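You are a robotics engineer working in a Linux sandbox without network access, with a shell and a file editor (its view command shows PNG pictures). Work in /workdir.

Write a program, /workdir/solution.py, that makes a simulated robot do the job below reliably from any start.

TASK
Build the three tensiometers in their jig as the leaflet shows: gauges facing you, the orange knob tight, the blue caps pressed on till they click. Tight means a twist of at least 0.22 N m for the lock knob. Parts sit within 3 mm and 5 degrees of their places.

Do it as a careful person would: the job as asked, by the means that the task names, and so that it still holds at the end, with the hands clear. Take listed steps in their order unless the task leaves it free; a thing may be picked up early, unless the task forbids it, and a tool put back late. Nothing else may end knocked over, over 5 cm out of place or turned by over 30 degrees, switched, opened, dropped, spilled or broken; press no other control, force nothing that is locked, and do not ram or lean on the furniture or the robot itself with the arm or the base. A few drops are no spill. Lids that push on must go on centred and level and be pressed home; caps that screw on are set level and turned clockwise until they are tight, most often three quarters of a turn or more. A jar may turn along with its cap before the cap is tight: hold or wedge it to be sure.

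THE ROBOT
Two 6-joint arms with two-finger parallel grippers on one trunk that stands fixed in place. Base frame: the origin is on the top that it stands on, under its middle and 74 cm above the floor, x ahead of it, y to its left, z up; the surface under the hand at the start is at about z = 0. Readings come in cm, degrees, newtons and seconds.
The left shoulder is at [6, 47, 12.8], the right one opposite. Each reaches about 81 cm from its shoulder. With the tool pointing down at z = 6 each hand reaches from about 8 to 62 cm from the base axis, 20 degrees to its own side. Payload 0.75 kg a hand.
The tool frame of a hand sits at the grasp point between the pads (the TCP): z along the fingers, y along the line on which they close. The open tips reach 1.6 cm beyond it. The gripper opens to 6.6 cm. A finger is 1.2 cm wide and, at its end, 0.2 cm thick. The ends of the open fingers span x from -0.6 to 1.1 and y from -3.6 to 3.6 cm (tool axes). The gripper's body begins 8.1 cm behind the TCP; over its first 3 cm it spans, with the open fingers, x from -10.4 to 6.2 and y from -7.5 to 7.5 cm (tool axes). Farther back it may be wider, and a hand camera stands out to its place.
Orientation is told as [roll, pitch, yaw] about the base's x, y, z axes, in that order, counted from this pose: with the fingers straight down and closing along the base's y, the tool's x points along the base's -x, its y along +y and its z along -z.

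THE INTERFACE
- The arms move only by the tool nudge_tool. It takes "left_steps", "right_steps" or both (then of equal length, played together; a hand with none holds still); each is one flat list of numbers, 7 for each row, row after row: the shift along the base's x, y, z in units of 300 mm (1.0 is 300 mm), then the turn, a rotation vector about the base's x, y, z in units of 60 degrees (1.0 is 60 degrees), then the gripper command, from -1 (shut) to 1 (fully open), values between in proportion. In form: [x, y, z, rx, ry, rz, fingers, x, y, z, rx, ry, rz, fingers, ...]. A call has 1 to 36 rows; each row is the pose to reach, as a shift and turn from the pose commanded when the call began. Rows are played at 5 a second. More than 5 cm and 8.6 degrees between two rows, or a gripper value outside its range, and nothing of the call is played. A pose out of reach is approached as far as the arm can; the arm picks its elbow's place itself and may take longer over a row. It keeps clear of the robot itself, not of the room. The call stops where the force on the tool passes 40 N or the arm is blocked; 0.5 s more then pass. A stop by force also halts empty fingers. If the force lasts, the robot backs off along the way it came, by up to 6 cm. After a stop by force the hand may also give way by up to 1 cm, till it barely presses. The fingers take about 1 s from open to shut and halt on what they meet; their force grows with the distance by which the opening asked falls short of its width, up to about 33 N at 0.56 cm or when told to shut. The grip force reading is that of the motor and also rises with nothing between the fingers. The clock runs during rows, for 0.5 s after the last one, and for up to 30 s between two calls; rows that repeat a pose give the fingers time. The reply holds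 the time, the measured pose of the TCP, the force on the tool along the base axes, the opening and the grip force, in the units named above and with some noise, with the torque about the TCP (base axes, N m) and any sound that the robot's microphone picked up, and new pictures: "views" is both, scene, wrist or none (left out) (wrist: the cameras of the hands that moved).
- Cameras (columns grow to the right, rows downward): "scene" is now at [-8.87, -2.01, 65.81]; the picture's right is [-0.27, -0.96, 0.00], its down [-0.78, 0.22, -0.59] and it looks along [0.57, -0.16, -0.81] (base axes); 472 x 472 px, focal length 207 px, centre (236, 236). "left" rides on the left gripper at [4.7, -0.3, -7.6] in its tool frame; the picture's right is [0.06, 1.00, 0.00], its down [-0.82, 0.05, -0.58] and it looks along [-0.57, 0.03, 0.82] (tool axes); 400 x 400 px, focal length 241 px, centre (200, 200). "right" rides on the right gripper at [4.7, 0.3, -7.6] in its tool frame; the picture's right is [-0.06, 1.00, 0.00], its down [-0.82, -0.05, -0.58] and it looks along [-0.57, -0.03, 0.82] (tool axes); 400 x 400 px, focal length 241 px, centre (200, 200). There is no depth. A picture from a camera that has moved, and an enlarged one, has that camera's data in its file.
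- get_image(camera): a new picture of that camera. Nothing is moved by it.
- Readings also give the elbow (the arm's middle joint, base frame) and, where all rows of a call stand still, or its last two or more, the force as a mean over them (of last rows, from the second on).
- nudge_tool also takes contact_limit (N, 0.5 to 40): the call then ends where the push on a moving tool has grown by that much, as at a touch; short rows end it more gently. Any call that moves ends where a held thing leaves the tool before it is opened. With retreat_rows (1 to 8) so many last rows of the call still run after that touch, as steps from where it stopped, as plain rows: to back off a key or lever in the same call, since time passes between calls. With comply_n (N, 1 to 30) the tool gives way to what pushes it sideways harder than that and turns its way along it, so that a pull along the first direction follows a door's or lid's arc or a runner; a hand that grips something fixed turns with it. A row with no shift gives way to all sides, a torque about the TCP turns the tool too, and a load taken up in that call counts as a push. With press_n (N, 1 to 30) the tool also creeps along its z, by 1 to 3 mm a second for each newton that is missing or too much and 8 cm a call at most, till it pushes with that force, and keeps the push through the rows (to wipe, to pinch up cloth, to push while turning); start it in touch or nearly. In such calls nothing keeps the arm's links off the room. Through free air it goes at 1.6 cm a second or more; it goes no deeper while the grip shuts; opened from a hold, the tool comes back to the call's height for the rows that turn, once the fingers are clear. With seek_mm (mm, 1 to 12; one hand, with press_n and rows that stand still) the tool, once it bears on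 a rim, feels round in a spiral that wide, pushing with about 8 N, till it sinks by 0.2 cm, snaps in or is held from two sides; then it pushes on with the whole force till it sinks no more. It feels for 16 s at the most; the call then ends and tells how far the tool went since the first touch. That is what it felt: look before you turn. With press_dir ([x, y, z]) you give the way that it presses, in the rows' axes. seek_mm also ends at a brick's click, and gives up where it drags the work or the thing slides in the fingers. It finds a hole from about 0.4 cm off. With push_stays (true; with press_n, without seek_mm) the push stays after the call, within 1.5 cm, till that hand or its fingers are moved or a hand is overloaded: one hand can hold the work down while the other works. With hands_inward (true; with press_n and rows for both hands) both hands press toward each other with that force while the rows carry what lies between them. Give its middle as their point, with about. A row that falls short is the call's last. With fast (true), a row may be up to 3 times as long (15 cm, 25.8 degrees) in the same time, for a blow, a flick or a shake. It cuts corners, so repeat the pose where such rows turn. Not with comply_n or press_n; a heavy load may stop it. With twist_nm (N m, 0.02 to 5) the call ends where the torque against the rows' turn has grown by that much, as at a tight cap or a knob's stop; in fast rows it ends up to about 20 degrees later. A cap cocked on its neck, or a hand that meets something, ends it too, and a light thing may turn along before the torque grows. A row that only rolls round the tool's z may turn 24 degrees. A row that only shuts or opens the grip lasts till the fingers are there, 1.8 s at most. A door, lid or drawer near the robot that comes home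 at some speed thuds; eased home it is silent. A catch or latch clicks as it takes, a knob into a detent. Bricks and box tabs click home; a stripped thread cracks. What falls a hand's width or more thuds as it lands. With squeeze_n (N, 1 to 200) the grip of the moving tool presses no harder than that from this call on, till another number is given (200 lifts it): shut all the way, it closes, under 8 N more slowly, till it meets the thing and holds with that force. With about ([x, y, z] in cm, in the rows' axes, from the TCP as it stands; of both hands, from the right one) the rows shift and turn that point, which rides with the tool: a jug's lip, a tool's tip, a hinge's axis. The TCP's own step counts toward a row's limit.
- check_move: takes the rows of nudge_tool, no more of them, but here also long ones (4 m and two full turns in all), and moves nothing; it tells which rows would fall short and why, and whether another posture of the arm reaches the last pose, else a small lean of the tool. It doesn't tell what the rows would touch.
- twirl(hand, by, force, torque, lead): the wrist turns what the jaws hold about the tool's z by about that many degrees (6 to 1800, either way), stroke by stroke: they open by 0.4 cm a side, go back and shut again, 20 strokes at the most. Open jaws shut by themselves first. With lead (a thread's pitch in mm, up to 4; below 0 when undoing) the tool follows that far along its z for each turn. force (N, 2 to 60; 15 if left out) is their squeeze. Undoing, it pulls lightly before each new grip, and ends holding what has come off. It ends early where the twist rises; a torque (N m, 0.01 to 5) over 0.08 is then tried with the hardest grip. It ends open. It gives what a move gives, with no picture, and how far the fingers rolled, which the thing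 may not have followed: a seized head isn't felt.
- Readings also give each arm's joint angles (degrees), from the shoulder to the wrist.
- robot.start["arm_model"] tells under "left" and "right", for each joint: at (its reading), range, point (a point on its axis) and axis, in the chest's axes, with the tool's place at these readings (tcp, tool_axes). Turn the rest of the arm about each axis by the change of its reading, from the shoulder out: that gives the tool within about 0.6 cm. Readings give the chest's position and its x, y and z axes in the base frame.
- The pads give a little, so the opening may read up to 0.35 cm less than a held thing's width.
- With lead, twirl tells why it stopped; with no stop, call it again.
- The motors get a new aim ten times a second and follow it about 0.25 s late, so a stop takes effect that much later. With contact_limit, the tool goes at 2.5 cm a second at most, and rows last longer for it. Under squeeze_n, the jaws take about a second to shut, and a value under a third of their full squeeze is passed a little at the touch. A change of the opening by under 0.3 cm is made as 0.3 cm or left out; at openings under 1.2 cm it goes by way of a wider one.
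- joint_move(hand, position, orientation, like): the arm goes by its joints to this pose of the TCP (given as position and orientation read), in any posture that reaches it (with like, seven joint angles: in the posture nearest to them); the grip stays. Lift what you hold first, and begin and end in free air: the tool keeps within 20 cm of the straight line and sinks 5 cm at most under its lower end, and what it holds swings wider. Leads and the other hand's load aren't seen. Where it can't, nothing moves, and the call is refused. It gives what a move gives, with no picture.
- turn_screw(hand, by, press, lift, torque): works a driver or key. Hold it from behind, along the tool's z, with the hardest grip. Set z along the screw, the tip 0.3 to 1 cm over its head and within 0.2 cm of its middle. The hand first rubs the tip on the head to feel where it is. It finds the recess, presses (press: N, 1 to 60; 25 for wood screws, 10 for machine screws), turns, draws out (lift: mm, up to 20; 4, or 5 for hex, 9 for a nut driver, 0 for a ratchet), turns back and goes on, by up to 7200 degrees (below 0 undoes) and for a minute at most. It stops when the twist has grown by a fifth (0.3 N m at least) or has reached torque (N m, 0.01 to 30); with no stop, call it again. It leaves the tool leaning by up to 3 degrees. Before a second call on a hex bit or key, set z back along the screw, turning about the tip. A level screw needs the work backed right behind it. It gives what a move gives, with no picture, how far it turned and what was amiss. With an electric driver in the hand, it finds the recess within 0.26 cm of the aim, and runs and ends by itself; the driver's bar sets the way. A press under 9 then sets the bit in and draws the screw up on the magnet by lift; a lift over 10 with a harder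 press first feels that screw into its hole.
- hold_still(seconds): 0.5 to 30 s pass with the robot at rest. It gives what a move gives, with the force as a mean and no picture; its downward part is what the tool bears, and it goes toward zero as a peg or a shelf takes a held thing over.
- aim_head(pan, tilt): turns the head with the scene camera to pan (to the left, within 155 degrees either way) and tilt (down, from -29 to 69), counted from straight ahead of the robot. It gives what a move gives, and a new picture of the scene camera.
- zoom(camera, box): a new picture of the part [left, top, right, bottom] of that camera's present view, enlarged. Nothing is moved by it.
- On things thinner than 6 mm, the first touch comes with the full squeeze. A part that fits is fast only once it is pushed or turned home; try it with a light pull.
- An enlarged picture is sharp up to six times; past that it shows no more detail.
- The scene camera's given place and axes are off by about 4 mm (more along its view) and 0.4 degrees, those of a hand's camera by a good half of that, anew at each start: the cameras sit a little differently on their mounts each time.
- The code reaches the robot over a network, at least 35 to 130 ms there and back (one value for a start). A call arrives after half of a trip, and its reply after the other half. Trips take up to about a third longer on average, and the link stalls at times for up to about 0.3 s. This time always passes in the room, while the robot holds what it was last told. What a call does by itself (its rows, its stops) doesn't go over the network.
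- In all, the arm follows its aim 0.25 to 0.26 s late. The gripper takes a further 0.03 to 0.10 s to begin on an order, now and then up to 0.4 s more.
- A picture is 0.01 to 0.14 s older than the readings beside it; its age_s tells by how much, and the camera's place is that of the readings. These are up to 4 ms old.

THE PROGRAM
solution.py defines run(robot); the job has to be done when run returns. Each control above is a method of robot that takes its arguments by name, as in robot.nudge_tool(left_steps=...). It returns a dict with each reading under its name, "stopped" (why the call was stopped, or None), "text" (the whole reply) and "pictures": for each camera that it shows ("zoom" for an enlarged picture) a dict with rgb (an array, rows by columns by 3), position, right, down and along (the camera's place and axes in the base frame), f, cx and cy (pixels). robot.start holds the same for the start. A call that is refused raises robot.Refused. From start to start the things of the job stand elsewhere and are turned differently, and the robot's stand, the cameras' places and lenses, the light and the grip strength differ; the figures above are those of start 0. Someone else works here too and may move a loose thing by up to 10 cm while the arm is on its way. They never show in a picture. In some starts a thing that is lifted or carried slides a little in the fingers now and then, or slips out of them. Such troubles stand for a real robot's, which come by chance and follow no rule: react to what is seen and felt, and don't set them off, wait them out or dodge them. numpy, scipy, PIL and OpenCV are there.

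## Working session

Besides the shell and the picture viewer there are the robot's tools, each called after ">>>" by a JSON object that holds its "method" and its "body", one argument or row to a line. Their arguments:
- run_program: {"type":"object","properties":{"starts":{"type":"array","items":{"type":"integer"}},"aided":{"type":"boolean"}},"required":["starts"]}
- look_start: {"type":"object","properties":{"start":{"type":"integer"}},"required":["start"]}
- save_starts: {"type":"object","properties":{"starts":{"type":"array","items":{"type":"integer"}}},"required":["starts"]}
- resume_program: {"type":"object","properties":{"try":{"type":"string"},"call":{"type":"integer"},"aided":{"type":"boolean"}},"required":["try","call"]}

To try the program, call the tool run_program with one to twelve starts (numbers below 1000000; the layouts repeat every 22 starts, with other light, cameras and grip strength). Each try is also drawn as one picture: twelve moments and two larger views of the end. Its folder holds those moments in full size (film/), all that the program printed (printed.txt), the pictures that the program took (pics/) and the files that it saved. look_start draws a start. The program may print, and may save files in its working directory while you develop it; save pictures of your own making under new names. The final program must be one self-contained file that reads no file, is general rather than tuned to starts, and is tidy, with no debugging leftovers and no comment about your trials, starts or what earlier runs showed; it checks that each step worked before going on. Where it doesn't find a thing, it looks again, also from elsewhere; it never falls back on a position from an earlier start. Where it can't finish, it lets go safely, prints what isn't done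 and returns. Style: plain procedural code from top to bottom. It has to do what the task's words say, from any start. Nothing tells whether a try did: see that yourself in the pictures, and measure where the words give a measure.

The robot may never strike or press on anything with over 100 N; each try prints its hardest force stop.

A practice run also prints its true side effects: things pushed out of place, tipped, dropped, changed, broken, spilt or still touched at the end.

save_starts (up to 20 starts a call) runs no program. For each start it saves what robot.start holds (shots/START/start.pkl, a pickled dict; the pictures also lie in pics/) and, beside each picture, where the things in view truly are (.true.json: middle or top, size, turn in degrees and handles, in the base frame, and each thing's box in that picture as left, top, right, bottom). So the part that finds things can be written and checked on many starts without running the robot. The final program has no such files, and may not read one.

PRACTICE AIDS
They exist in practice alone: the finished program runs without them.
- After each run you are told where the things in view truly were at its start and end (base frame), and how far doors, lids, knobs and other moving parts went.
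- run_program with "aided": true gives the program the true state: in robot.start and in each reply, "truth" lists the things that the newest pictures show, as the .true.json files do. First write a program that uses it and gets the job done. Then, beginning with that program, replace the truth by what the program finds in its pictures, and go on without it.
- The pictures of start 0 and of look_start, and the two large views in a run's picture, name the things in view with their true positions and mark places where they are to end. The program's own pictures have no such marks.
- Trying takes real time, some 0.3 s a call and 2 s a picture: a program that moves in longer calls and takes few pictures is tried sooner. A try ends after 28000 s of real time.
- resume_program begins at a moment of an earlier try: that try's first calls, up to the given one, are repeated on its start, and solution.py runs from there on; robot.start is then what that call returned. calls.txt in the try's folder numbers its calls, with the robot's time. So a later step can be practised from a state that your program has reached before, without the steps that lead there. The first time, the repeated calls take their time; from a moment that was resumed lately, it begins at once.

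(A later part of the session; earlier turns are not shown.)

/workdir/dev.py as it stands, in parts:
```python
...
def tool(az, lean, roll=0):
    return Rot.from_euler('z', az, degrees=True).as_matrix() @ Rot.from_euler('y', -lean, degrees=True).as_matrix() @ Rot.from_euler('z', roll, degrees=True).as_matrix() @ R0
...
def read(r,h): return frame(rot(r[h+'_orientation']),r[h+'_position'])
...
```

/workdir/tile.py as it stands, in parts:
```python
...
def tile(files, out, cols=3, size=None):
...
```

View /workdir/tmp/a.png

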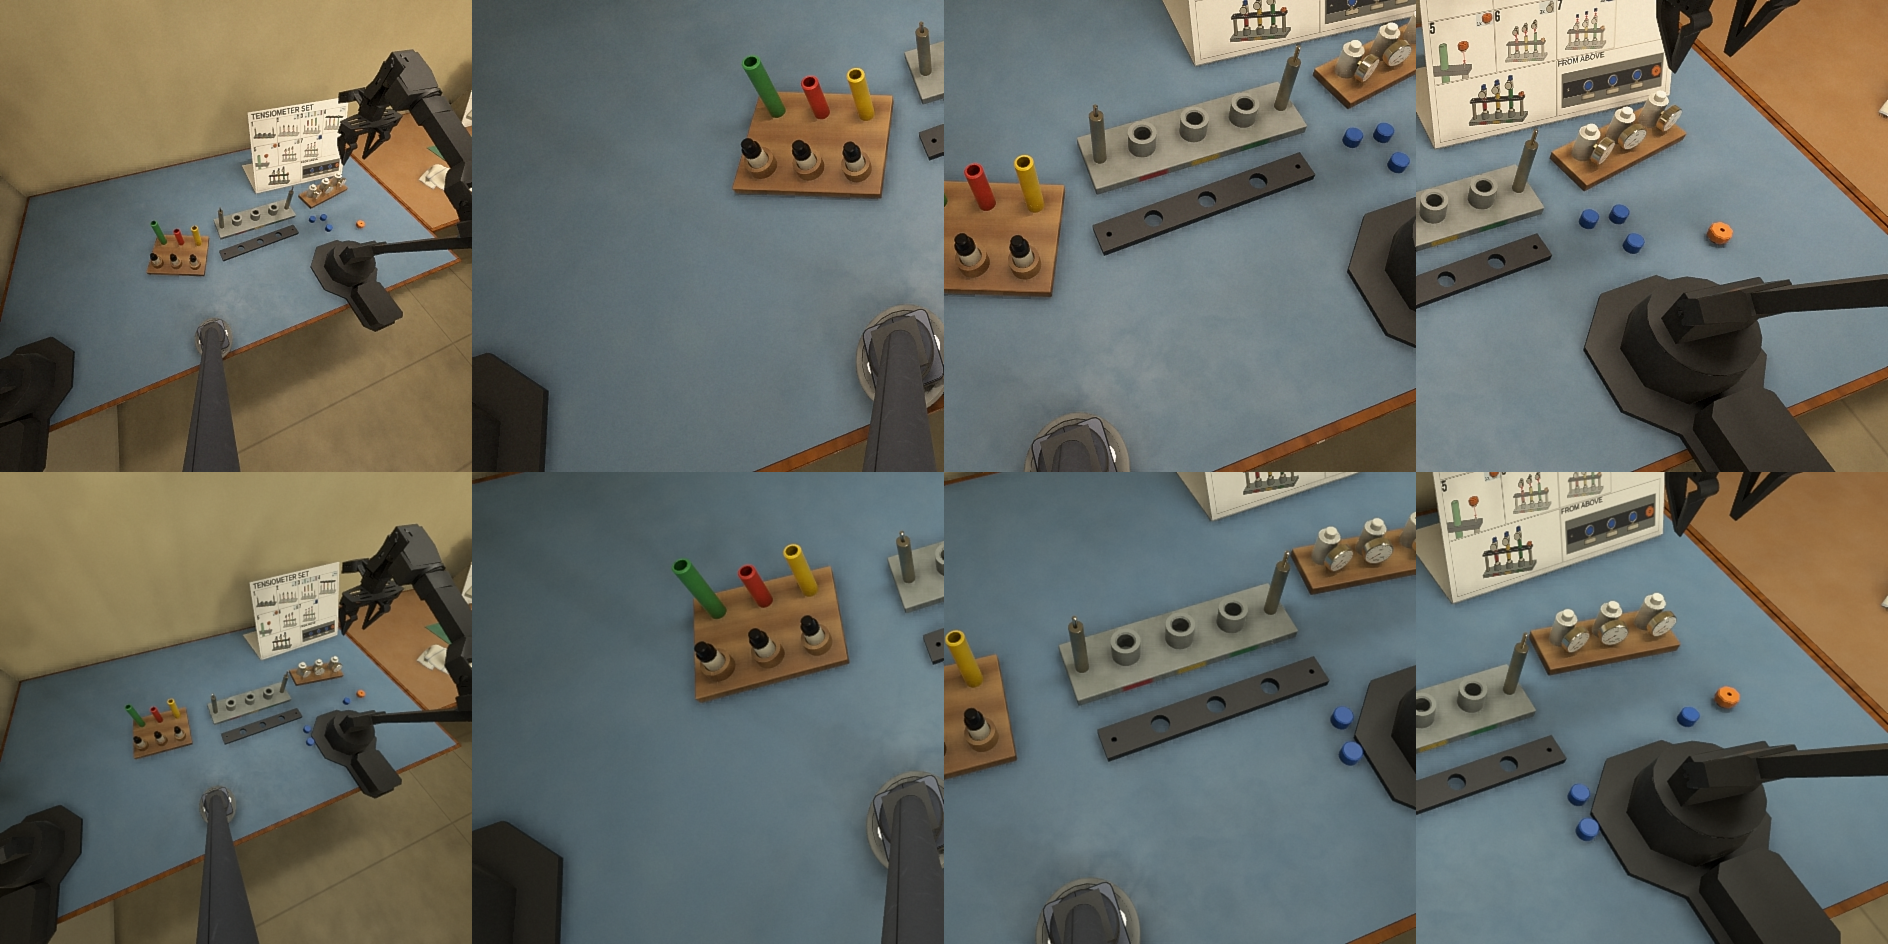

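```bash
mkdir -p /workdir/src && cd /workdir/src && cat > a_base.py <<'E'
"""Builds three tensiometers in their jig.

Lengths are in cm, angles in radians unless a name says otherwise. The program keeps a model of the
things, the arms and the cameras, with one covariance for all of it, and corrects that model by the
edges in each picture. Every part is looked at before it is taken, in the hand, and after it is set.
"""
import cv2
import numpy as np
from scipy.spatial import ConvexHull
from scipy.spatial.transform import Rotation

DEG = np.pi / 180
X, Y, Z = np.eye(3)
HANDS = ('left', 'right')

link = {}     # the robot, its newest reply and the random numbers
world = {}    # name: parent, pose in the parent, shape, and slot in the covariance
arms = {}     # hand: geometry, readings, error terms and the commanded state
belief = {}   # the covariance, and each camera's colour of the mat


# ---------------------------------------------------------------- frames

def frame(rotvec=(0, 0, 0), at=(0, 0, 0)):
    T = np.eye(4)
    T[:3, :3] = cv2.Rodrigues(np.array(rotvec, float))[0]
    T[:3, 3] = at
    return T


def shift(x=0, y=0, z=0):
    return frame(at=(x, y, z))


def inv(T):
    return np.linalg.inv(T)


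def apply(T, points):
    return np.asarray(points, float) @ T[:3, :3].T + T[:3, 3]


def moved(T, step):
    """T after a shift and a turn along its own axes."""
    return T @ frame(step[3:], step[:3])


def difference(A, B):
    """The shift and the turn, along the outer axes, that lead from B to A."""
    return np.r_[A[:3, 3] - B[:3, 3], Rotation.from_matrix(A[:3, :3] @ B[:3, :3].T).as_rotvec()]


def displaced(T, step):
    """T after a shift and a turn along the outer axes."""
    out = frame(step[3:]) @ T
    out[:3, 3] = T[:3, 3] + step[:3]
    return out


def adjoint(T):
    R = T[:3, :3]
    return np.block([[R, np.cross(T[:3, 3], R.T).T], [np.zeros((3, 3)), R]])


def pointing(heading, lean):
    """The tool pointing down, then leant toward a heading; its camera lies on the low side."""
    return frame(Z * heading) @ frame(Y * (np.pi - lean))


def tilt_of(T):
    return np.arccos(np.clip(T[2, 2], -1, 1))


def yaw_of(T):
    return np.arctan2(T[1, 0], T[0, 0])


def norm(v):
    return np.linalg.norm(v, axis=-1)


# ---------------------------------------------------------------- shapes

def rod(radius, low, high, base=np.eye(4), bore=0, rings=None, sides=True, colour=None):
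    """A cylinder or tube along z; rings are the (radius, z) of the circles that show on it."""
    rings = [(radius, low), (radius, high)] if rings is None else rings
    return dict(base=base, radius=radius, span=(low, high), bore=bore, rings=rings, sides=sides, colour=colour)


def hull(corners, lines=(), colour=None):
    """A convex solid; lines are the pairs of corners between which an edge shows."""
    corners = np.array(corners, float)
    planes = np.unique(ConvexHull(corners).equations.round(6), axis=0)
    return dict(corners=corners, planes=planes, lines=lines, colour=colour)


def block(low, high, colour=None):
    corners = [(x, y, z) for x in (low[0], high[0]) for y in (low[1], high[1]) for z in (low[2], high[2])]
    lines = [(i, i + bit) for bit in (1, 2, 4) for i in range(8) if not i & bit]
    return hull(corners, lines if colour else (), colour)


def circle(radius, z, count):
    angle = np.arange(count) * 2 * np.pi / count
    return np.c_[radius * np.cos(angle), radius * np.sin(angle), np.full(count, z)]


def outline(shape, eye, spacing):
    """Points on the edges and contours that an eye could see, and the edges' directions there."""
    points, directions = [np.zeros((0, 3))], [np.zeros((0, 3))]
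    for solid in shape:
        if 'planes' in solid:
            lines = [solid['corners'][list(pair)] for pair in solid['lines']]
        else:
            base, radius, lines = solid['base'], solid['radius'], []
            for ring, z in solid['rings']:
                around = circle(ring, z, max(10, int(2 * np.pi * ring / spacing)))
                points.append(apply(base, around))
                directions.append(np.cross(Z, around) / ring @ base[:3, :3].T)
            x, y, _ = apply(inv(base), eye)
            for side in (-1, 1) if solid['sides'] else ():
                angle = np.arctan2(y, x) + side * np.arccos(min(1, radius / np.hypot(x, y)))
                lines.append(apply(base, [(radius * np.cos(angle), radius * np.sin(angle), z) for z in solid['span']]))
        for a, b in lines:
            count = max(2, int(norm(b - a) / spacing))
            points.append(a + np.outer((np.arange(count) + 0.5) / count, b - a))
            directions.append(np.tile((b - a) / norm(b - a), (count, 1)))
    return np.vstack(points), np.vstack(directions)


def hides(shape, eye, points, margin):
    """Which of the points the shape, grown by a margin, hides from the eye."""
    hidden = np.zeros(len(points), bool)
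    for solid in shape:
        if 'planes' in solid:
            normals, offsets = solid['planes'][:, :3], solid['planes'][:, 3] - margin
            rate = (points - eye) @ normals.T + 1e-9
            crossing = -(normals @ eye + offsets) / rate
            hidden |= np.where(rate < 0, crossing, 0).max(1).clip(0) < np.where(rate > 0, crossing, 1).min(1).clip(None, 1)
            continue
        back = inv(solid['base'])
        start = apply(back, eye)
        ray = apply(back, points) - start + 1e-9
        square = ray[:, 0] ** 2 + ray[:, 1] ** 2
        nearest = -(ray[:, :2] @ start[:2]) / square
        outer, inner = (np.sqrt((nearest ** 2 - (start[:2] @ start[:2] - radius ** 2) / square).clip(0))
                        for radius in (solid['radius'] + margin, max(0, solid['bore'] - margin)))
        ends = (np.add(solid['span'], (-margin, margin))[:, None] - start[2]) / ray[:, 2]
        enter = np.maximum(ends.min(0), nearest - outer).clip(0)
        leave = np.minimum(ends.max(0), nearest + outer).clip(None, 1)
        hidden |= (enter < leave) & ((solid['bore'] == 0) | (enter < nearest - inner) | (leave > nearest + inner))
    return hidden


def distance_to(shape, points):
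    """About how far each point lies outside the shape."""
    out = np.full(len(points), np.inf)
    for solid in shape:
        if 'planes' in solid:
            far = (points @ solid['planes'][:, :3].T + solid['planes'][:, 3]).max(1)
        else:
            own = apply(inv(solid['base']), points)
            beside = norm(own[:, :2]) - solid['radius']
            beyond = np.maximum(solid['span'][0] - own[:, 2], own[:, 2] - solid['span'][1])
            far = np.where((beside > 0) & (beyond > 0), np.hypot(beside, beyond), np.maximum(beside, beyond))
        out = np.minimum(out, far)
    return out


def skin(shape, spacing):
    """Points spread over the surface of a shape."""
    points = []
    for solid in shape:
        if 'planes' in solid:
            for a, b, c in solid['corners'][ConvexHull(solid['corners']).simplices]:
                count = 1 + int(max(norm(b - a), norm(c - a), norm(c - b)) / spacing)
                points += [[a + ((b - a) * i + (c - a) * j) / count] for i in range(count + 1) for j in range(count + 1 - i)]
        else:
            for z in np.linspace(*solid['span'], 2 + int(np.ptp(solid['span']) / spacing)):
                points.append(apply(solid['base'], circle(solid['radius'], z, 6 + int(6 * solid['radius'] / spacing))))
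    points = np.vstack(points)
    return points[np.unique((points * 2 / spacing).round(), axis=0, return_index=True)[1]]
E
cat > b_things.py <<'E'


# ---------------------------------------------------------------- the things of the job
# Each has its origin in the middle of its underside, its front toward -x and its length along y.

STATIONS = {'red': 7.5, 'yellow': 0, 'green': -7.5}
SHAFT_LENGTH = {'red': 7.5, 'yellow': 9.5, 'green': 11.5}
PLATE_TOP, POST_TOP, POST_Y, BOARD_TOP, BAR_THICKNESS = 1.4, 10.4, 13.5, 1.6, 1.2
SHAFT_FOOT = PLATE_TOP + 5.0

JIG = [block((-4.5, -15.5, 0), (4.5, 15.5, PLATE_TOP), 'grey')]
JIG += [rod(1.85, PLATE_TOP, 4.4, shift(y=y), 1.4, [(1.85, PLATE_TOP), (1.85, 4.4), (1.38, 4.4), (1.13, 4.2)]) for y in STATIONS.values()]
JIG += [rod(0.85, PLATE_TOP, POST_TOP, shift(y=y)) for y in (POST_Y, -POST_Y)]
JIG += [rod(0.29, POST_TOP, top, shift(y=y), rings=()) for y, top in ((POST_Y, 12.0), (-POST_Y, 12.9))]

SHAFT_BOARD = [block((-7.5, -9.5, 0), (7.5, 9.5, BOARD_TOP), 'wood')]
SHAFT_BOARD += [rod(1.8, BOARD_TOP, 3.6, shift(-4.2, y), 1.27, [(1.8, BOARD_TOP), (1.8, 3.6), (1.27, 3.6)]) for y in (6.2, 0, -6.2)]
GAUGE_BOARD = [block((-4, -10.5, 0), (4, 10.5, BOARD_TOP), 'wood')]

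BAR = [block((-2, -15, 0), (2, 15, BAR_THICKNESS), 'dark')]
BAR += [rod(radius, BAR_THICKNESS, BAR_THICKNESS, shift(y=y), rings=[(radius, BAR_THICKNESS)], sides=False)
        for y, radius in ((POST_Y, 0.32), (7.5, 1.19), (0, 1.19), (-7.5, 1.19), (-POST_Y, 0.32))]

TIP = [rod(1.07, 0.6, 4.25, rings=()), rod(1.1, 4.25, 5.0, colour='black'),
       rod(0.72, 5.0, 6.38, rings=[(0.6, 6.5), (0.72, 6.38)], colour='black')]
HEAD = [rod(1.5, 0, 4.5, colour='white'), rod(0.8, 4.5, 5.5), rod(2.0, 2.1, 3.5, frame(-Y * np.pi / 2, (0, 0, 2.8)))]
KNOB = [rod(1.45, 0.9, 2.1, rings=[(1.45, 2.1), (0.33, 2.1)], colour='orange'), rod(0.8, 0, 0.9, rings=[(0.8, 0)])]
CAP = [rod(1.2, 0, 1.8, colour='blue')]


def shaft_shape(colour):
    top = SHAFT_LENGTH[colour]
    return [rod(1.1, 0, top - 0.15, rings=[(1.1, 0), (1.1, top - 0.15), (0.75, top)], colour=colour)]


def finger_shape(opening, side):
    """One finger in the tool's frame; only the edges at its end are tracked."""
    blade = [(0.96, 0.0, 2.1), (0.03, 0.0, 2.1), (-1.74, 0.66, -5.36), (2.22, 0.47, -3.57), (2.22, 2.2, -3.57), (-1.74, 2.7, -5.36)]
    root = [(x, y, z) for y in (0.55, 2.7) for x, z in ((2.2, -3.6), (2.85, -4.2), (3.0, -5.2), (2.2, -8.1), (-1.5, -8.1), (-1.9, -5.2))]
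    return [hull([(x, side * (y + opening / 2), z) for x, y, z in corners], lines)
            for corners, lines in ((blade, ((0, 1), (1, 2), (0, 4))), (root, ()))]


PALM = [block((-2.6, -7.5, -11.1), (3.5, 7.5, -8.1)), block((-2.6, -3, -20), (2.6, 3, -11.1)),
        block((-10.4, -2.3, -15), (-2.6, 2.3, -9))]
HAND_CAMERA = [block((3.2, -1.5, -10), (6.2, 1.5, -7))]
ARM_FOOT = [rod(11, -12.8, -11.5, rings=(), sides=False), rod(7, -11.5, 3, rings=(), sides=False)]

# Bounds on brightness, red against blue and green against both, as logarithms relative to the mat.
COLOURS = {'red': ((-2.5, 1.0, -1.5), (0.6, 4, -0.15)), 'yellow': ((-1.5, 1.0, 0.25), (1.2, 4, 1.5)),
           'green': ((-2, -0.3, 0.25), (0.6, 0.8, 1.5)), 'blue': ((-2, -3, -0.35), (0.8, -0.3, 0.25)),
           'orange': ((-1.2, 1.15, -0.15), (1, 4, 0.3)), 'wood': ((-1, 0.6, -0.12), (0.6, 1.3, 0.18)),
           'grey': ((-0.3, 0.15, -0.1), (0.8, 0.6, 0.15)), 'dark': ((-1.3, 0.1, -0.12), (-0.25, 0.55, 0.1)),
           'white': ((-0.7, 0.15, -0.1), (1.3, 0.95, 0.2)), 'black': ((-4, -0.4, -0.4), (-0.8, 1.2, 0.4))}
E
cat > c_model.py <<'E'


# ---------------------------------------------------------------- the arms
# Joints: waist, upper arm from the vertical, elbow, forearm roll, wrist pitch, wrist roll.

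JOINT_AXES = (Z, Y, Y, Z, Y, Z)
JOINT_LOW = np.array([-170, -88, 0, -172, 0, -172]) * DEG
JOINT_HIGH = np.array([170, 80, 164, 172, 123, 172]) * DEG
LINK_MASS = np.array([0, 0.8, 0.75, 0, 0.95, 0])


def chain(hand, joints):
    """The frames of the six joints and of the tool."""
    T, frames = shift(*arms[hand]['shoulder']), []
    for axis, angle, length in zip(JOINT_AXES, joints, arms[hand]['lengths']):
        frames.append(T @ frame(axis * angle))
        T = frames[-1] @ shift(z=length)
    return frames + [T]


def joints_for(hand, T):
    """The joints that bring the tool to T with the wrist bent forward; the elbow is 0 if out of reach."""
    _, upper, fore, _, last, _ = arms[hand]['lengths']
    x, y, z = T[:3, 3] - last * T[:3, 2] - arms[hand]['shoulder']
    elbow = np.arccos(np.clip((x * x + y * y + z * z - upper ** 2 - fore ** 2) / (2 * upper * fore), -1, 1))
    waist = np.arctan2(y, x)
    shoulder = np.arctan2(np.hypot(x, y), z) - np.arctan2(fore * np.sin(elbow), upper + fore * np.cos(elbow))
    M = (frame(Z * waist) @ frame(Y * (shoulder + elbow))).T @ T
    return np.array([waist, shoulder, elbow, np.arctan2(M[1, 2], M[0, 2]), tilt_of(M), np.arctan2(M[2, 1], -M[2, 0])])


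def twists(frames):
    """How a turn of each joint moves the tool's frame, about the origin."""
    axes = np.array([T[:3, :3] @ axis for T, axis in zip(frames, JOINT_AXES)])
    return np.c_[np.cross([T[:3, 3] for T in frames[:6]], axes), axes].T


def weight_torques(hand, joints):
    """The torque of the arm's own weight on each joint, in N m."""
    frames = chain(hand, joints)
    centres = np.array([(a[:3, 3] + b[:3, 3]) / 2 for a, b in zip(frames, frames[1:])])
    centres[4] = apply(frames[6], (-1, 0, -11))
    loads = np.c_[np.outer(LINK_MASS, -Z), np.cross(centres, -Z) * LINK_MASS[:, None]] * 0.098
    return np.einsum('ij,ji->i', np.cumsum(loads[::-1], 0)[::-1], twists(frames))


def error_terms(hand, joints):
    """How the true joints depend on an arm's unknown offsets and on its unknown give under its weight."""
    return np.c_[np.eye(6), np.diag(weight_torques(hand, joints))]


def true_joints(hand, joints):
    return joints + error_terms(hand, joints) @ arms[hand]['errors']


def joints_to_read(hand, T):
    """What the joints will read when the tool truly is at T."""
    wanted = joints_for(hand, T @ inv(world[hand]['local']))
    return 2 * wanted - true_joints(hand, 2 * wanted - true_joints(hand, wanted)) + (wanted - true_joints(hand, wanted))


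# ---------------------------------------------------------------- the model

def spread(across, up, tilt_deg, turn_deg):
    return np.array([across, across, up, tilt_deg * DEG, tilt_deg * DEG, turn_deg * DEG])


def new_slot(deviations):
    size = len(belief['covariance'])
    belief['covariance'] = np.pad(belief['covariance'], (0, len(deviations)))
    belief['covariance'][size:, size:] = np.diag(np.square(deviations))
    return slice(size, size + len(deviations))


def put(name, parent, local, deviations, shape=None):
    """Enters a thing in the model, or sets it anew, forgetting what was known of its place."""
    if name not in world:
        world[name] = dict(slot=new_slot(deviations), shape=shape or [])
    world[name].update(parent=parent, local=local)
    slot, covariance = world[name]['slot'], belief['covariance']
    covariance[slot, :] = covariance[:, slot] = 0
    covariance[slot, slot] = np.diag(np.square(deviations))


def loosen(name, deviations, keep=1.0):
    """Takes in that a thing may have moved against its parent."""
    slot, covariance = world[name]['slot'], belief['covariance']
    covariance[slot, :] *= keep
    covariance[:, slot] *= keep
    covariance[slot, slot] += np.diag(np.square(deviations))


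def attach(name, parent, deviations):
    """Hands a thing over to another parent, where it is."""
    T, carry = pose(name), np.eye(len(belief['covariance']))
    carry[world[name]['slot']] = inv(adjoint(T)) @ (sensitivity(name) - sensitivity(parent))
    belief['covariance'] = carry @ belief['covariance'] @ carry.T
    world[name].update(parent=parent, local=inv(pose(parent)) @ T)
    loosen(name, deviations)


def pose(name):
    if name is None:
        return np.eye(4)
    if name in HANDS:
        return chain(name, true_joints(name, arms[name]['joints']))[6] @ world[name]['local']
    return pose(world[name]['parent']) @ world[name]['local']


def sensitivity(name):
    """How the errors of the model move a thing, as twists about the origin."""
    if name is None:
        return np.zeros((6, len(belief['covariance'])))
    J = sensitivity(world[name]['parent'])
    J[:, world[name]['slot']] = adjoint(pose(name))
    if name in HANDS:
        joints = arms[name]['joints']
        J[:, arms[name]['slot']] = twists(chain(name, true_joints(name, joints))) @ error_terms(name, joints)
    return J


def correct(errors):
    for node in world.values():
        node['local'] = moved(node['local'], errors[node['slot']])
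    for arm in arms.values():
        arm['errors'] = arm['errors'] + errors[arm['slot']]


def riders(name):
    """A thing and all that rides on it."""
    return [name] + [rider for child, node in world.items() if node['parent'] == name for rider in riders(child)]


def hand_shape(opening):
    return finger_shape(opening, -1) + finger_shape(opening, 1) + PALM


def arm_shape(hand, joints):
    frames, lengths = chain(hand, joints), arms[hand]['lengths']
    return [rod(5.5, -3, lengths[1] + 3, frames[1] @ shift(x=-2)), rod(4, -3, lengths[2] + 3, frames[2])]


def note_pose(hand, T):
    """Takes in a reading of the tool's pose; what the error terms miss fades as the arm moves on."""
    arm = arms[hand]
    joints = arm['coarse joints'].copy()
    for _ in range(2):
        frames = chain(hand, joints)
        J = inv(adjoint(frames[6])) @ twists(frames)
        J, miss = J * (scale := spread(1, 1, 500, 500))[:, None], difference(inv(frames[6]) @ T, np.eye(4)) * scale
        joints += np.linalg.solve(J.T @ J + 0.01 * np.eye(6), J.T @ miss)
    keep = np.exp(-norm(joints - arm['joints']) / (60 * DEG))
    arm['joints'] = joints
    world[hand]['local'] = moved(np.eye(4), keep * difference(world[hand]['local'], np.eye(4)))
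    loosen(hand, spread(0.08, 0.08, 0.2, 0.2) * np.sqrt(1 - keep ** 2), keep)


def tool_reading(reply, hand):
    R = Rotation.from_euler('xyz', reply[hand + '_orientation'], degrees=True)
    return frame(R.as_rotvec(), reply[hand + '_position']) @ pointing(0, 0)


def joint_reading(reply, hand):
    side = -1 if hand == 'left' else 1
    return np.delete(reply[hand + '_joint angles'], 2) * DEG * (side, 1, 1, side, 1, side)


def camera_reading(picture):
    R = Rotation.from_matrix(np.c_[picture['right'], picture['down'], picture['along']])
    return frame(R.as_rotvec(), picture['position'])


def note(reply):
    """Takes in the readings of a reply."""
    link['reply'] = reply
    for hand, arm in arms.items():
        arm['coarse joints'] = joint_reading(reply, hand) + arm['zero']
        note_pose(hand, tool_reading(reply, hand))
        if reply[hand + '_finger_gap'] != arm.get('opening'):
            arm['opening'] = reply[hand + '_finger_gap']
            world[hand]['shape'] = hand_shape(arm['opening'])
    return reply


def begin(robot):
    """Sets up the model of the robot from its first readings."""
    start = robot.start
    for table in (link, world, arms, belief):
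        table.clear()
    link.update(robot=robot, random=np.random.default_rng(0))
    belief.update(covariance=np.zeros((0, 0)), mat={})
    for hand in HANDS:
        model = start['arm_model'][hand]
        shoulder, elbow, wrist = np.array(model['point'])[[1, 3, 5]]
        arm = arms[hand] = dict(shoulder=start['chest position'] + shoulder @ start['chest axes'], grip=1.0, errors=np.zeros(12),
                                lengths=(0, norm(elbow - shoulder), norm(wrist - elbow), 0, norm(model['tcp'] - wrist), 0))
        arm['slot'] = new_slot(np.array([1.2, 1.2, 1.5, 2, 2, 3, 0, 0.1, 0.2, 1, 1, 1]) * DEG)
        arm['joints'] = joints_for(hand, tool_reading(start, hand))
        arm['zero'] = arm['joints'] - joint_reading(start, hand)
        arm['mount'] = inv(tool_reading(start, hand)) @ camera_reading(start['pictures'][hand])
        put(hand, None, np.eye(4), spread(0.08, 0.08, 0.2, 0.2))
        put(hand + ' camera', hand, arm['mount'], spread(0.15, 0.25, 0.3, 0.3))
        put(hand + ' foot', None, shift(*arm['shoulder']), np.zeros(6), ARM_FOOT)
    note(start)
E
cat > d_see.py <<'E'


# ---------------------------------------------------------------- seeing

def view_of(camera, picture):
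    if camera in HANDS:
        note_pose(camera, camera_reading(picture) @ inv(arms[camera]['mount']))
    rgb = picture['rgb'].astype(np.float32)
    return dict(camera=camera + ' camera', f=picture['f'], centre=np.array([picture['cx'], picture['cy']]) - 0.5,
                size=len(rgb), smooth=cv2.GaussianBlur(rgb, (0, 0), 0.7), maps={})


def project(view, points):
    """The pixels of points that are given in the camera's frame."""
    return view['f'] * points[..., :2] / np.maximum(points[..., 2:], 1e-3) + view['centre']


def sample(image, pixels):
    index = np.clip(pixels + 0.5, 0, len(image) - 1).astype(int)
    return image[index[..., 1], index[..., 0]]


def colour_features(view):
    if 'features' not in view:
        red, green, blue = np.moveaxis(np.log(view['smooth'] + 5), 2, 0)
        view['features'] = np.dstack([(red + green + blue) / 3, red - blue, green - (red + blue) / 2])
    return view['features']


def colour_mask(view, colour):
    features = colour_features(view) - belief['mat'][view['camera']]
    return ((features > COLOURS[colour][0]) & (features < COLOURS[colour][1])).all(2)


def edge_maps(view, blur):
    """For twelve directions, how much of an edge runs across that direction near each pixel."""
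    if 'sharp' not in view['maps']:
        image, maps = np.log(view['smooth'] + 25), []
        right, down = cv2.Sobel(image, cv2.CV_32F, 1, 0) / 8, cv2.Sobel(image, cv2.CV_32F, 0, 1) / 8
        rr, rd, dd = (right * right).sum(2), (right * down).sum(2), (down * down).sum(2)
        for angle in np.arange(12) * np.pi / 12:
            c, s = float(np.cos(angle)), float(np.sin(angle))
            across = (c * c * rr + 2 * c * s * rd + s * s * dd).clip(0)
            maps.append(((np.sqrt(across) - 1.5 * np.sqrt((rr + dd - across).clip(0)) - 0.01) / 0.05).clip(0, 1))
        view['maps']['sharp'] = maps
    if blur not in view['maps']:
        view['maps'][blur] = np.array([cv2.GaussianBlur(one, (0, 0), blur) for one in view['maps']['sharp']])
    return view['maps'][blur]


def nearest_edges(view, pixels, normals, reach):
    """How far along each normal the best edge lies, in pixels, and how clear it is (0 to 1)."""
    steps = np.arange(-2 * reach - 2, 2 * reach + 3) / 2
    along = normals[:, ::-1] * (-1, 1)
    profile = 0
    for aside in (-1.5, 0, 1.5):
        grid = ((pixels + aside * along)[:, None] + steps[:, None] * normals[:, None]).astype(np.float32)
        profile = profile + cv2.remap(view['smooth'], grid, None, cv2.INTER_CUBIC, borderMode=cv2.BORDER_REPLICATE) / 3
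    slope = norm(profile[:, 2:] - profile[:, :-2]) / (profile.mean((1, 2))[:, None] + 25)
    before, middle, after = slope[:, :-2], slope[:, 1:-1], slope[:, 2:]
    peaks = (middle >= before) & (middle > after) & (middle > 0.035)
    best = np.arange(len(pixels)), (peaks * np.sqrt(middle) * np.exp(-(steps[2:-2] / (0.8 * reach)) ** 2)).argmax(1)
    offsets = steps[2:-2][best[1]] + 0.25 * (before - after)[best] / np.minimum((before - 2 * middle + after)[best], -1e-6)
    return offsets * peaks[best], (middle[best] / 0.12).clip(0, 1) * peaks[best]


def in_sight(view, points, but=()):
    """Which points lie in the picture with nothing of the model, but the things named, before them."""
    C = pose(view['camera'])
    own = apply(inv(C), points)
    pixels = project(view, own)
    seen = (own[:, 2] > 1) & (pixels.min(1) > 4) & (pixels.max(1) < view['size'] - 5) & (points[:, 2] > -0.3)
    for hand in HANDS:
        seen[seen] = ~hides(arm_shape(hand, arms[hand]['joints']), C[:3, 3], points[seen], 0)
    for name, node in world.items():
        if name not in but and node['shape']:
            back, shape, margin = inv(pose(name)), node['shape'], -0.03
            if name in HANDS:
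                shape, margin = (shape, 0.08) if view['camera'] == name + ' camera' else (shape + HAND_CAMERA, 0.4)
            seen[seen] = ~hides(shape, apply(back, C[:3, 3]), apply(back, points[seen]), margin)
    return seen


def visible_edges(view, name, T, group=False):
    """Points and directions of the edges that the view would show of a thing at T, in the thing's frame."""
    eye = apply(inv(T), pose(view['camera'])[:3, 3])
    parts = [(world[rider]['shape'], inv(pose(name)) @ pose(rider)) for rider in (riders(name) if group else [name])]
    edges = [(outline(shape, apply(inv(at), eye), 4 * max(norm(eye), 8) / view['f']), at) for shape, at in parts]
    points = np.vstack([apply(at, points) for (points, _), at in edges])
    directions = np.vstack([directions @ at[:3, :3].T for (_, directions), at in edges])
    seen = in_sight(view, apply(T, points), riders(name))
    for rider in riders(name):
        back = inv(pose(rider)) @ pose(name)
        seen[seen] = ~hides(world[rider]['shape'], apply(back, eye), apply(back, points[seen]), -0.03)
    return points[seen], directions[seen]


def edge_geometry(view, T, points, directions):
    """The edges' pixels and normals, and how a step of the thing moves them along these normals."""
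    M = inv(pose(view['camera'])) @ T
    own = apply(M, points)
    pixels = project(view, own)
    along = project(view, apply(M, points + 0.01 * directions)) - pixels
    normals = along[:, ::-1] * (1, -1) / (norm(along)[:, None] + 1e-12)
    gradient = np.c_[normals, -(normals * own[:, :2]).sum(1) / own[:, 2]] * view['f'] / own[:, 2:] @ M[:3, :3]
    return pixels, normals, np.c_[gradient, np.cross(points, gradient)]


def colour_probes(view, name, T):
    """Points inside a thing's coloured solids that nothing else hides, and the mask of that colour."""
    solids = [solid for solid in world[name]['shape'] if solid['colour']]
    points = []
    for solid in solids:
        surface = skin([solid], 1.0 if 'radius' in solid else 2.5)
        points.append(0.7 * surface + 0.3 * surface.mean(0))
    points = np.vstack(points)
    return points[in_sight(view, apply(T, points), [name])], colour_mask(view, solids[0]['colour'])


def search(view, name, T, covariance):
    """Tries many poses near T and gives the step to the one that agrees best with the picture."""
    points, directions = visible_edges(view, name, T, group=name not in HANDS)
    if len(points) < 8:
        return np.zeros(6)
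    points, directions = points[::1 + len(points) // 200], directions[::1 + len(points) // 200]
    _, normals, J = edge_geometry(view, T, points, directions)
    effect = J.T @ J / len(J)
    doubt = np.sqrt(np.trace(effect @ covariance))
    if doubt < 1.5:
        return np.zeros(6)
    bins = np.round(np.arctan2(normals[:, 1], normals[:, 0]) * 12 / np.pi).astype(int) % 12
    weights = (np.bincount(bins // 2)[bins // 2] + 8.0) ** -0.5
    probes, mask = colour_probes(view, name, T) if name not in HANDS else (np.zeros((0, 3)), None)
    M, random = inv(pose(view['camera'])) @ T, link['random']
    precision = inv(covariance)
    steps = random.normal(size=(2500 if doubt > 4 else 600, 6)) @ np.linalg.cholesky(covariance).T * 1.2
    for blur in [blur for blur in (8, 4, 2) if blur < doubt / 1.5] + [1.2]:
        R = M[:3, :3] @ Rotation.from_rotvec(steps[:, 3:]).as_matrix()
        pixels = project(view, np.vstack([points, probes]) @ R.transpose(0, 2, 1) + apply(M, steps[:, :3])[:, None])
        index = np.clip(pixels[:, :len(points)] + 0.5, 0, view['size'] - 1).astype(int)
        scores = edge_maps(view, blur)[bins, index[..., 1], index[..., 0]] @ weights
        scores *= np.exp(-0.008 * ((steps @ precision) * steps).sum(1))
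        if len(probes):
            scores *= 0.3 + sample(mask, pixels[:, len(points):]).mean(1)
        best = steps[np.argsort(-scores)[:30]]
        scatter = np.linalg.cholesky(inv(effect / blur ** 2 + 4 * precision))
        steps = np.vstack([best, np.repeat(best, 30, 0) + 0.7 * random.normal(size=(900, 6)) @ scatter.T])
    return best[0]


def match(view, name, T, covariance):
    """Fits a thing near T to the picture. Gives the step, what the edges tell of it, and how well it fits."""
    step = search(view, name, T, covariance)
    points, directions = visible_edges(view, name, moved(T, step))
    if len(points) < 12:
        return None
    for reach in (5, 4, 3, 2, 2):
        pixels, normals, J = edge_geometry(view, moved(T, step), points, directions)
        J[:, :3] = J[:, :3] @ frame(step[3:])[:3, :3].T
        offsets, clarity = nearest_edges(view, pixels, normals, reach)
        weights = clarity / (1 + (offsets / (0.35 * reach)) ** 2) / (0.4 * reach) ** 2
        information, pull = J.T @ (J * weights[:, None]), J.T @ (weights * (offsets + J @ step))
        step = covariance @ np.linalg.solve(np.eye(6) + information @ covariance, pull)
    colour = 1.0
    if name not in HANDS:
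        probes, mask = colour_probes(view, name, moved(T, step))
        if len(probes):
            colour = sample(mask, project(view, apply(inv(pose(view['camera'])) @ moved(T, step), probes))).mean()
    return dict(step=step, information=information, pull=pull, count=len(points), colour=colour,
                fit=np.mean(np.sqrt(clarity) * np.exp(-(offsets / 1.2) ** 2)))


def agrees(found):
    return found['fit'] > 0.4 and found['colour'] > 0.4


def track(view, name):
    """Corrects the model by a thing's edges. True if it shows, False if it is not there, None if it is hidden."""
    T, covariance = pose(name), belief['covariance']
    J = inv(adjoint(T)) @ (sensitivity(name) - sensitivity(view['camera']))
    ray = np.r_[apply(inv(T), pose(view['camera'])[:3, 3]), 0, 0, 0]
    flaws = np.diag(spread(0.012, 0.012, 0.12, 0.12) ** 2) + np.outer(ray, ray) * 0.002 ** 2
    expected = J @ covariance @ J.T + flaws
    found = match(view, name, T, expected)
    if found is None or not agrees(found):
        return found and False
    gain = covariance @ J.T @ inv(np.eye(6) + found['information'] @ expected)
    correct(gain @ found['pull'])
    covariance = covariance - gain @ found['information'] @ J @ covariance
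    belief['covariance'] = (covariance + covariance.T) / 2
    return True
E
cd .. && cat > build.py <<'E'
import glob
open('/workdir/core.py','w').write(''.join(open(f).read() for f in sorted(glob.glob('/workdir/src/[a-z]_*.py'))))
E
python3 build.py && cat > dbg.py <<'E'
import numpy as np, cv2, pickle, glob
from PIL import Image
import core as c
np.set_printoptions(precision=2,suppress=True,linewidth=170)
def overlay(view,names=None,scale=2,gamma=.8):
    im=cv2.resize((255*(view['smooth'].clip(0,255)/255.)**gamma).astype('u1'),None,fx=scale,fy=scale,interpolation=cv2.INTER_CUBIC)
    for n in (names if names is not None else [n for n,x in c.world.items() if x['shape']]):
        T=c.pose(n); P,D=c.visible_edges(view,n,T)
        for u in c.project(view,c.apply(c.inv(c.pose(view['camera']))@T,P)):
            cv2.circle(im,tuple(np.round(((u+.5)*scale-.5)*16).astype(int).tolist()),12,(255,0,255),-1,cv2.LINE_AA,4)
    return im
def sheet(ims,out='/workdir/tmp/a.png',cols=3,size=560):
    ims=[cv2.resize(i,(size,size),interpolation=cv2.INTER_AREA) for i in ims]
    while len(ims)%cols: ims.append(0*ims[0])
    Image.fromarray(np.vstack([np.hstack(ims[i:i+cols]) for i in range(0,len(ims),cols)])).save(out)
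class Fake:
    def __init__(s,st): s.start=st
E
cat > tmp/fing2.py <<'E'
import sys; sys.path.insert(0,'/workdir')
from dbg import *
from core import *
g=dict(ax=.96,az=2.1,ay=0,bx=.03,bz=2.1,dx=-1.74,dy=.66,gx=2.22,gy=2.2,k=1.)
def shape(g,op):
    out=[]
    for s in(-1,1):
        P=[(g['ax'],g['ay'],g['az']),(g['bx'],g['ay'],g['bz']),(g['dx'],g['dy'],-5.36),(2.22,.47,-3.57),(g['gx'],g['gy'],-3.57),(-1.74,2.7,-5.36)]
        out.append(hull([(x,s*(y+g['k']*op/2),z) for x,y,z in P],((0,1),(1,2),(0,4))))
    return out
V=[]
for s in range(11):
    L=pickle.load(open(f'runs/008_start{s}/log.pkl','rb')); begin(Fake(L[0]['r']))
    for h in HANDS:
        V.append(dict(C0=arms[h]['mount'],d=np.zeros(6),views=[(view_of(h,L[i]['r']['pictures'][h]),L[i]['r'][h+'_finger_gap']) for i in(7,8,9)]))
free=['ax','az','ay','bx','bz','dx','dy','gy']
def pts(g,op):
    P=[];D=[]
    for so in shape(g,op):
        for (i,j),n,e in zip(so['lines'],(6,30,25),(1,.9,.55)):
            a,b=so['corners'][i],so['corners'][j]; t=(np.arange(n)+1)/(n+1)*e; P.append(a+np.outer(t,b-a)); D.append(np.tile((b-a)/norm(b-a),(n,1)))
    return np.vstack(P),np.vstack(D)
sig=spread(.15,.25,.3,.3)
for reach in(12,10,8,6,4,3,2,2,2):
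    nf=len(free); N=nf+6*len(V); H=np.zeros((N,N)); b=np.zeros(N); H[:nf,:nf]+=np.eye(nf)*.1; sc=[]
    for i,v in enumerate(V):
        sl=slice(nf+6*i,nf+6*i+6); C=moved(v['C0'],v['d'])
        for view,op in v['views']:
            P,D=pts(g,op); pr=lambda C,P:project(view,apply(inv(C),P)); u=pr(C,P); ok=(u.min(1)>5)&(u.max(1)<395)
            t=pr(C,P+.01*D)-u; n=t[:,::-1]*(1,-1)/norm(t)[:,None]; J=np.zeros((len(P),N))
            for k,key in enumerate(free): J[:,k]=((pr(C,pts({**g,key:g[key]+1e-4},op)[0])-u)*n).sum(1)/1e-4
            for k in range(6): J[:,nf+6*i+k]=((pr(moved(C,np.eye(6)[k]*1e-5),P)-u)*n).sum(1)/1e-5
            r,cl=nearest_edges(view,u,n,reach); w=ok*cl/(1+(r/(.35*reach))**2); H+=J.T@(J*w[:,None]); b+=J.T@(w*r); sc.append(np.sqrt((w*r*r).sum()/w.sum()))
        H[sl,sl]+=np.diag(sig**-2); b[sl]-=v['d']/sig**2
    d=np.linalg.solve(H,b)
    for k,key in enumerate(free): g[key]+=d[k]
    for i,v in enumerate(V): v['d']+=d[nf+6*i:nf+6*i+6]
print({k:round(x,3) for k,x in g.items()},np.sqrt(np.diag(inv(H)))[:nf],np.median(sc))
D=np.array([v['d'] for v in V])*[1,1,1,57.3,57.3,57.3]; print(D.mean(0),D.std(0)); print(D[:8])
ims=[]
for view,op in V[3]['views']:
    im=cv2.resize((255*(view['smooth']/255.)**.6).astype('u1'),None,fx=2,fy=2)
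    for u in project(view,apply(inv(moved(V[3]['C0'],V[3]['d'])),pts(g,op)[0])): cv2.circle(im,tuple((u*2+.5).astype(int).tolist()),1,(255,0,255),-1)
    ims.append(im)
sheet(ims,size=640)
E
OMP_NUM_THREADS=1 python3 tmp/fing2.py
```

```text
{'ax': np.float64(1.256), 'az': np.float64(1.544), 'ay': np.float64(0.004), 'bx': np.float64(0.228), 'bz': np.float64(1.468), 'dx': np.float64(-2.229), 'dy': np.float64(0.691), 'gx': 2.22, 'gy': np.float64(2.502), 'k': 1.0} [0.02 0.05 0.   0.02 0.05 0.03 0.01 0.05] 0.2036828502888988
[-0.01 -0.18 -0.22  0.06  0.02 -0.01] [0.16 0.17 0.37 0.19 0.42 0.48]
[[ 0.01 -0.41 -0.37  0.35 -0.28 -0.04]
 [-0.34 -0.43  0.68  0.43  0.85 -0.86]
 [ 0.04 -0.05  0.35 -0.08  0.02  0.21]
 [ 0.1   0.04 -0.73 -0.12 -0.25 -0.09]
 [-0.03 -0.15 -0.31 -0.11  0.18  0.06]
 [ 0.03 -0.23 -0.06  0.14 -0.4  -0.07]
 [ 0.31 -0.39  0.07  0.27 -0.71  1.2 ]
 [ 0.06  0.14 -0.81 -0.04  0.08 -0.13]]
```

```bash
cd /workdir && sed -i "s/^free=.*/free=['ax','az','ay','bx','bz','dx','dy','gy','k']/; s/^for reach in(12,10,8,6,4,3,2,2,2)/for reach in(14,14,12,12,10,10,8,8,6,6,4,4,3,3,2,2,2,2)/; s/print({k:round(x,3)/print({k:round(float(x),3)/" tmp/fing2.py && OMP_NUM_THREADS=1 python3 tmp/fing2.py
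```

```text
{'ax': 1.655, 'az': -0.238, 'ay': -0.002, 'bx': 0.839, 'bz': -0.263, 'dx': -1.015, 'dy': 0.517, 'gx': 2.22, 'gy': 1.802, 'k': 0.787} [0.03 0.15 0.   0.05 0.15 0.1  0.02 0.08 0.02] 0.16329432602413924
[-0.01  0.02  0.03 -0.02 -0.05  0.06] [0.15 0.13 0.28 0.1  0.25 0.17]
[[-0.11 -0.08 -0.32 -0.    0.29 -0.2 ]
 [-0.32 -0.07  0.16  0.09 -0.36  0.27]
 [ 0.09  0.16  0.64  0.01  0.03  0.22]
 [ 0.06  0.23 -0.21 -0.04 -0.25 -0.09]
 [-0.    0.08  0.12 -0.06  0.19  0.06]
 [-0.03  0.01  0.33  0.19 -0.41 -0.08]
 [ 0.32 -0.09 -0.19 -0.22  0.25  0.27]
 [ 0.03  0.33 -0.26  0.03  0.08 -0.13]]
```

View /workdir/tmp/a.png

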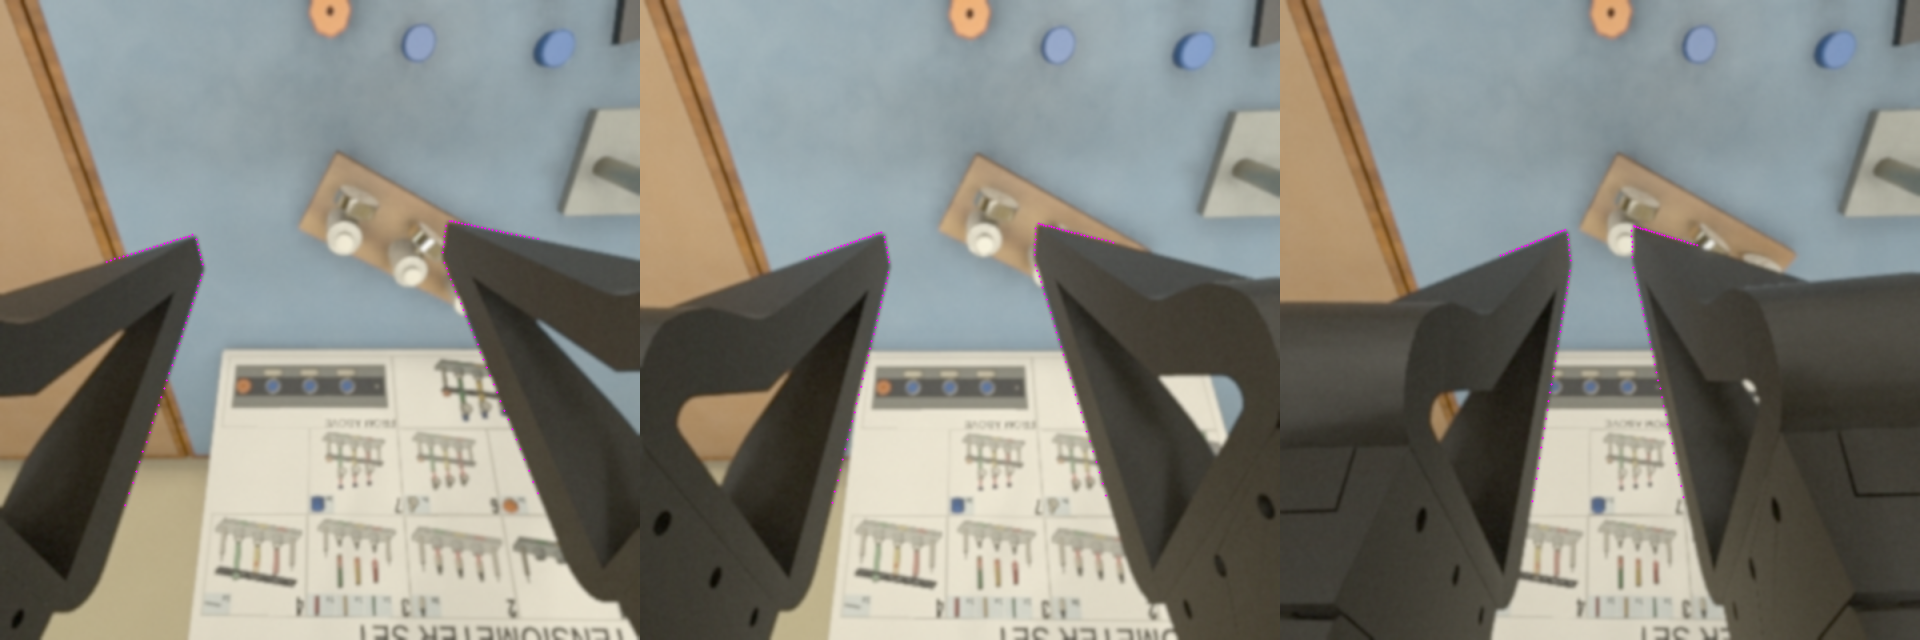

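```bash
cd /workdir && sed -i "s/^free=.*/free=['ax','az','ay','bx','bz','dx','dy','gy']/; s/^g=dict.*/g=dict(ax=.83,az=1.72,ay=0,bx=-.21,bz=1.7,dx=-2.1,dy=.66,gx=2.22,gy=2.6,k=1.)/; s/^sig=.*/sig=spread(.18,.33,.25,.25)/" tmp/fing2.py && OMP_NUM_THREADS=1 python3 tmp/fing2.py | head -2
```

```text
{'ax': 1.282, 'az': 1.573, 'ay': -0.0, 'bx': 0.247, 'bz': 1.519, 'dx': -2.254, 'dy': 0.697, 'gx': 2.22, 'gy': 2.568, 'k': 1.0} [0.02 0.06 0.   0.02 0.06 0.04 0.01 0.05] 0.1669156936097487
[-0.01 -0.24 -0.38  0.03 -0.04  0.05] [0.16 0.16 0.35 0.09 0.23 0.17]
```

```bash
cd /workdir && sed -i "s/^free=.*/free=['ax','az','ay','bx','bz','dx','dy','gy','gx']/" tmp/fing2.py && OMP_NUM_THREADS=1 python3 tmp/fing2.py | head -2
```

```text
{'ax': 0.863, 'az': 1.721, 'ay': -0.002, 'bx': -0.174, 'bz': 1.687, 'dx': -2.737, 'dy': 0.715, 'gx': 1.793, 'gy': 2.746, 'k': 1.0} [0.05 0.06 0.   0.05 0.06 0.07 0.01 0.05 0.05] 0.16062826534334695
[-0.01  0.    0.   -0.01 -0.05  0.05] [0.16 0.16 0.35 0.09 0.23 0.17]
```

```bash
cd /workdir && echo "pickle.dump(moved(V[3]['C0'],V[3]['d']),open('tmp/c1.pkl','wb'))" >> tmp/fing2.py && OMP_NUM_THREADS=1 python3 tmp/fing2.py | head -1 && sed -i "s/^obs=/C=pickle.load(open('tmp\/c1.pkl','rb'))\nobs=/; s/^print(L\[3\].*//" tmp/fing.py && python3 tmp/fing.py
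```

```text
{'ax': 0.863, 'az': 1.721, 'ay': -0.002, 'bx': -0.174, 'bz': 1.687, 'dx': -2.737, 'dy': 0.715, 'gx': 1.793, 'gy': 2.746, 'k': 1.0} [0.05 0.06 0.   0.05 0.06 0.07 0.01 0.05 0.05] 0.16062826534334695
A [0.82 0.02 1.72 0.01] 1.4
B [-0.11  0.01  1.69 -0.  ] 1.6
C [ 2.08  0.47 -3.98  0.02] 5.6
E [ 2.64  0.56 -4.6   0.05] 5.2
D [-1.87  0.66 -5.77  0.02] 3.5
F [ 2.41  0.61 -5.79  0.05] 5.2
-3 [ 1.79 -3.56 -3.  ] [ 1.79  3.45 -3.  ] [-0.69 -5.79 -3.  ] [ 1.76 -2.15 -3.  ]
-3.5 [ 2.08 -3.17 -3.5 ] [ 2.08  3.13 -3.5 ] [-0.14 -5.17 -3.5 ] [ 2.06 -1.9  -3.5 ]
-4 [ 2.37 -2.78 -4.  ] [ 2.38  2.81 -4.  ] [ 0.4  -4.56 -4.  ] [ 2.36 -1.65 -4.  ]
-4.5 [ 2.67 -2.39 -4.5 ] [ 2.67  2.49 -4.5 ] [ 0.95 -3.94 -4.5 ] [ 2.65 -1.41 -4.5 ]
-5 [ 2.96 -2.   -5.  ] [ 2.96  2.16 -5.  ] [ 1.49 -3.33 -5.  ] [ 2.95 -1.16 -5.  ]
```

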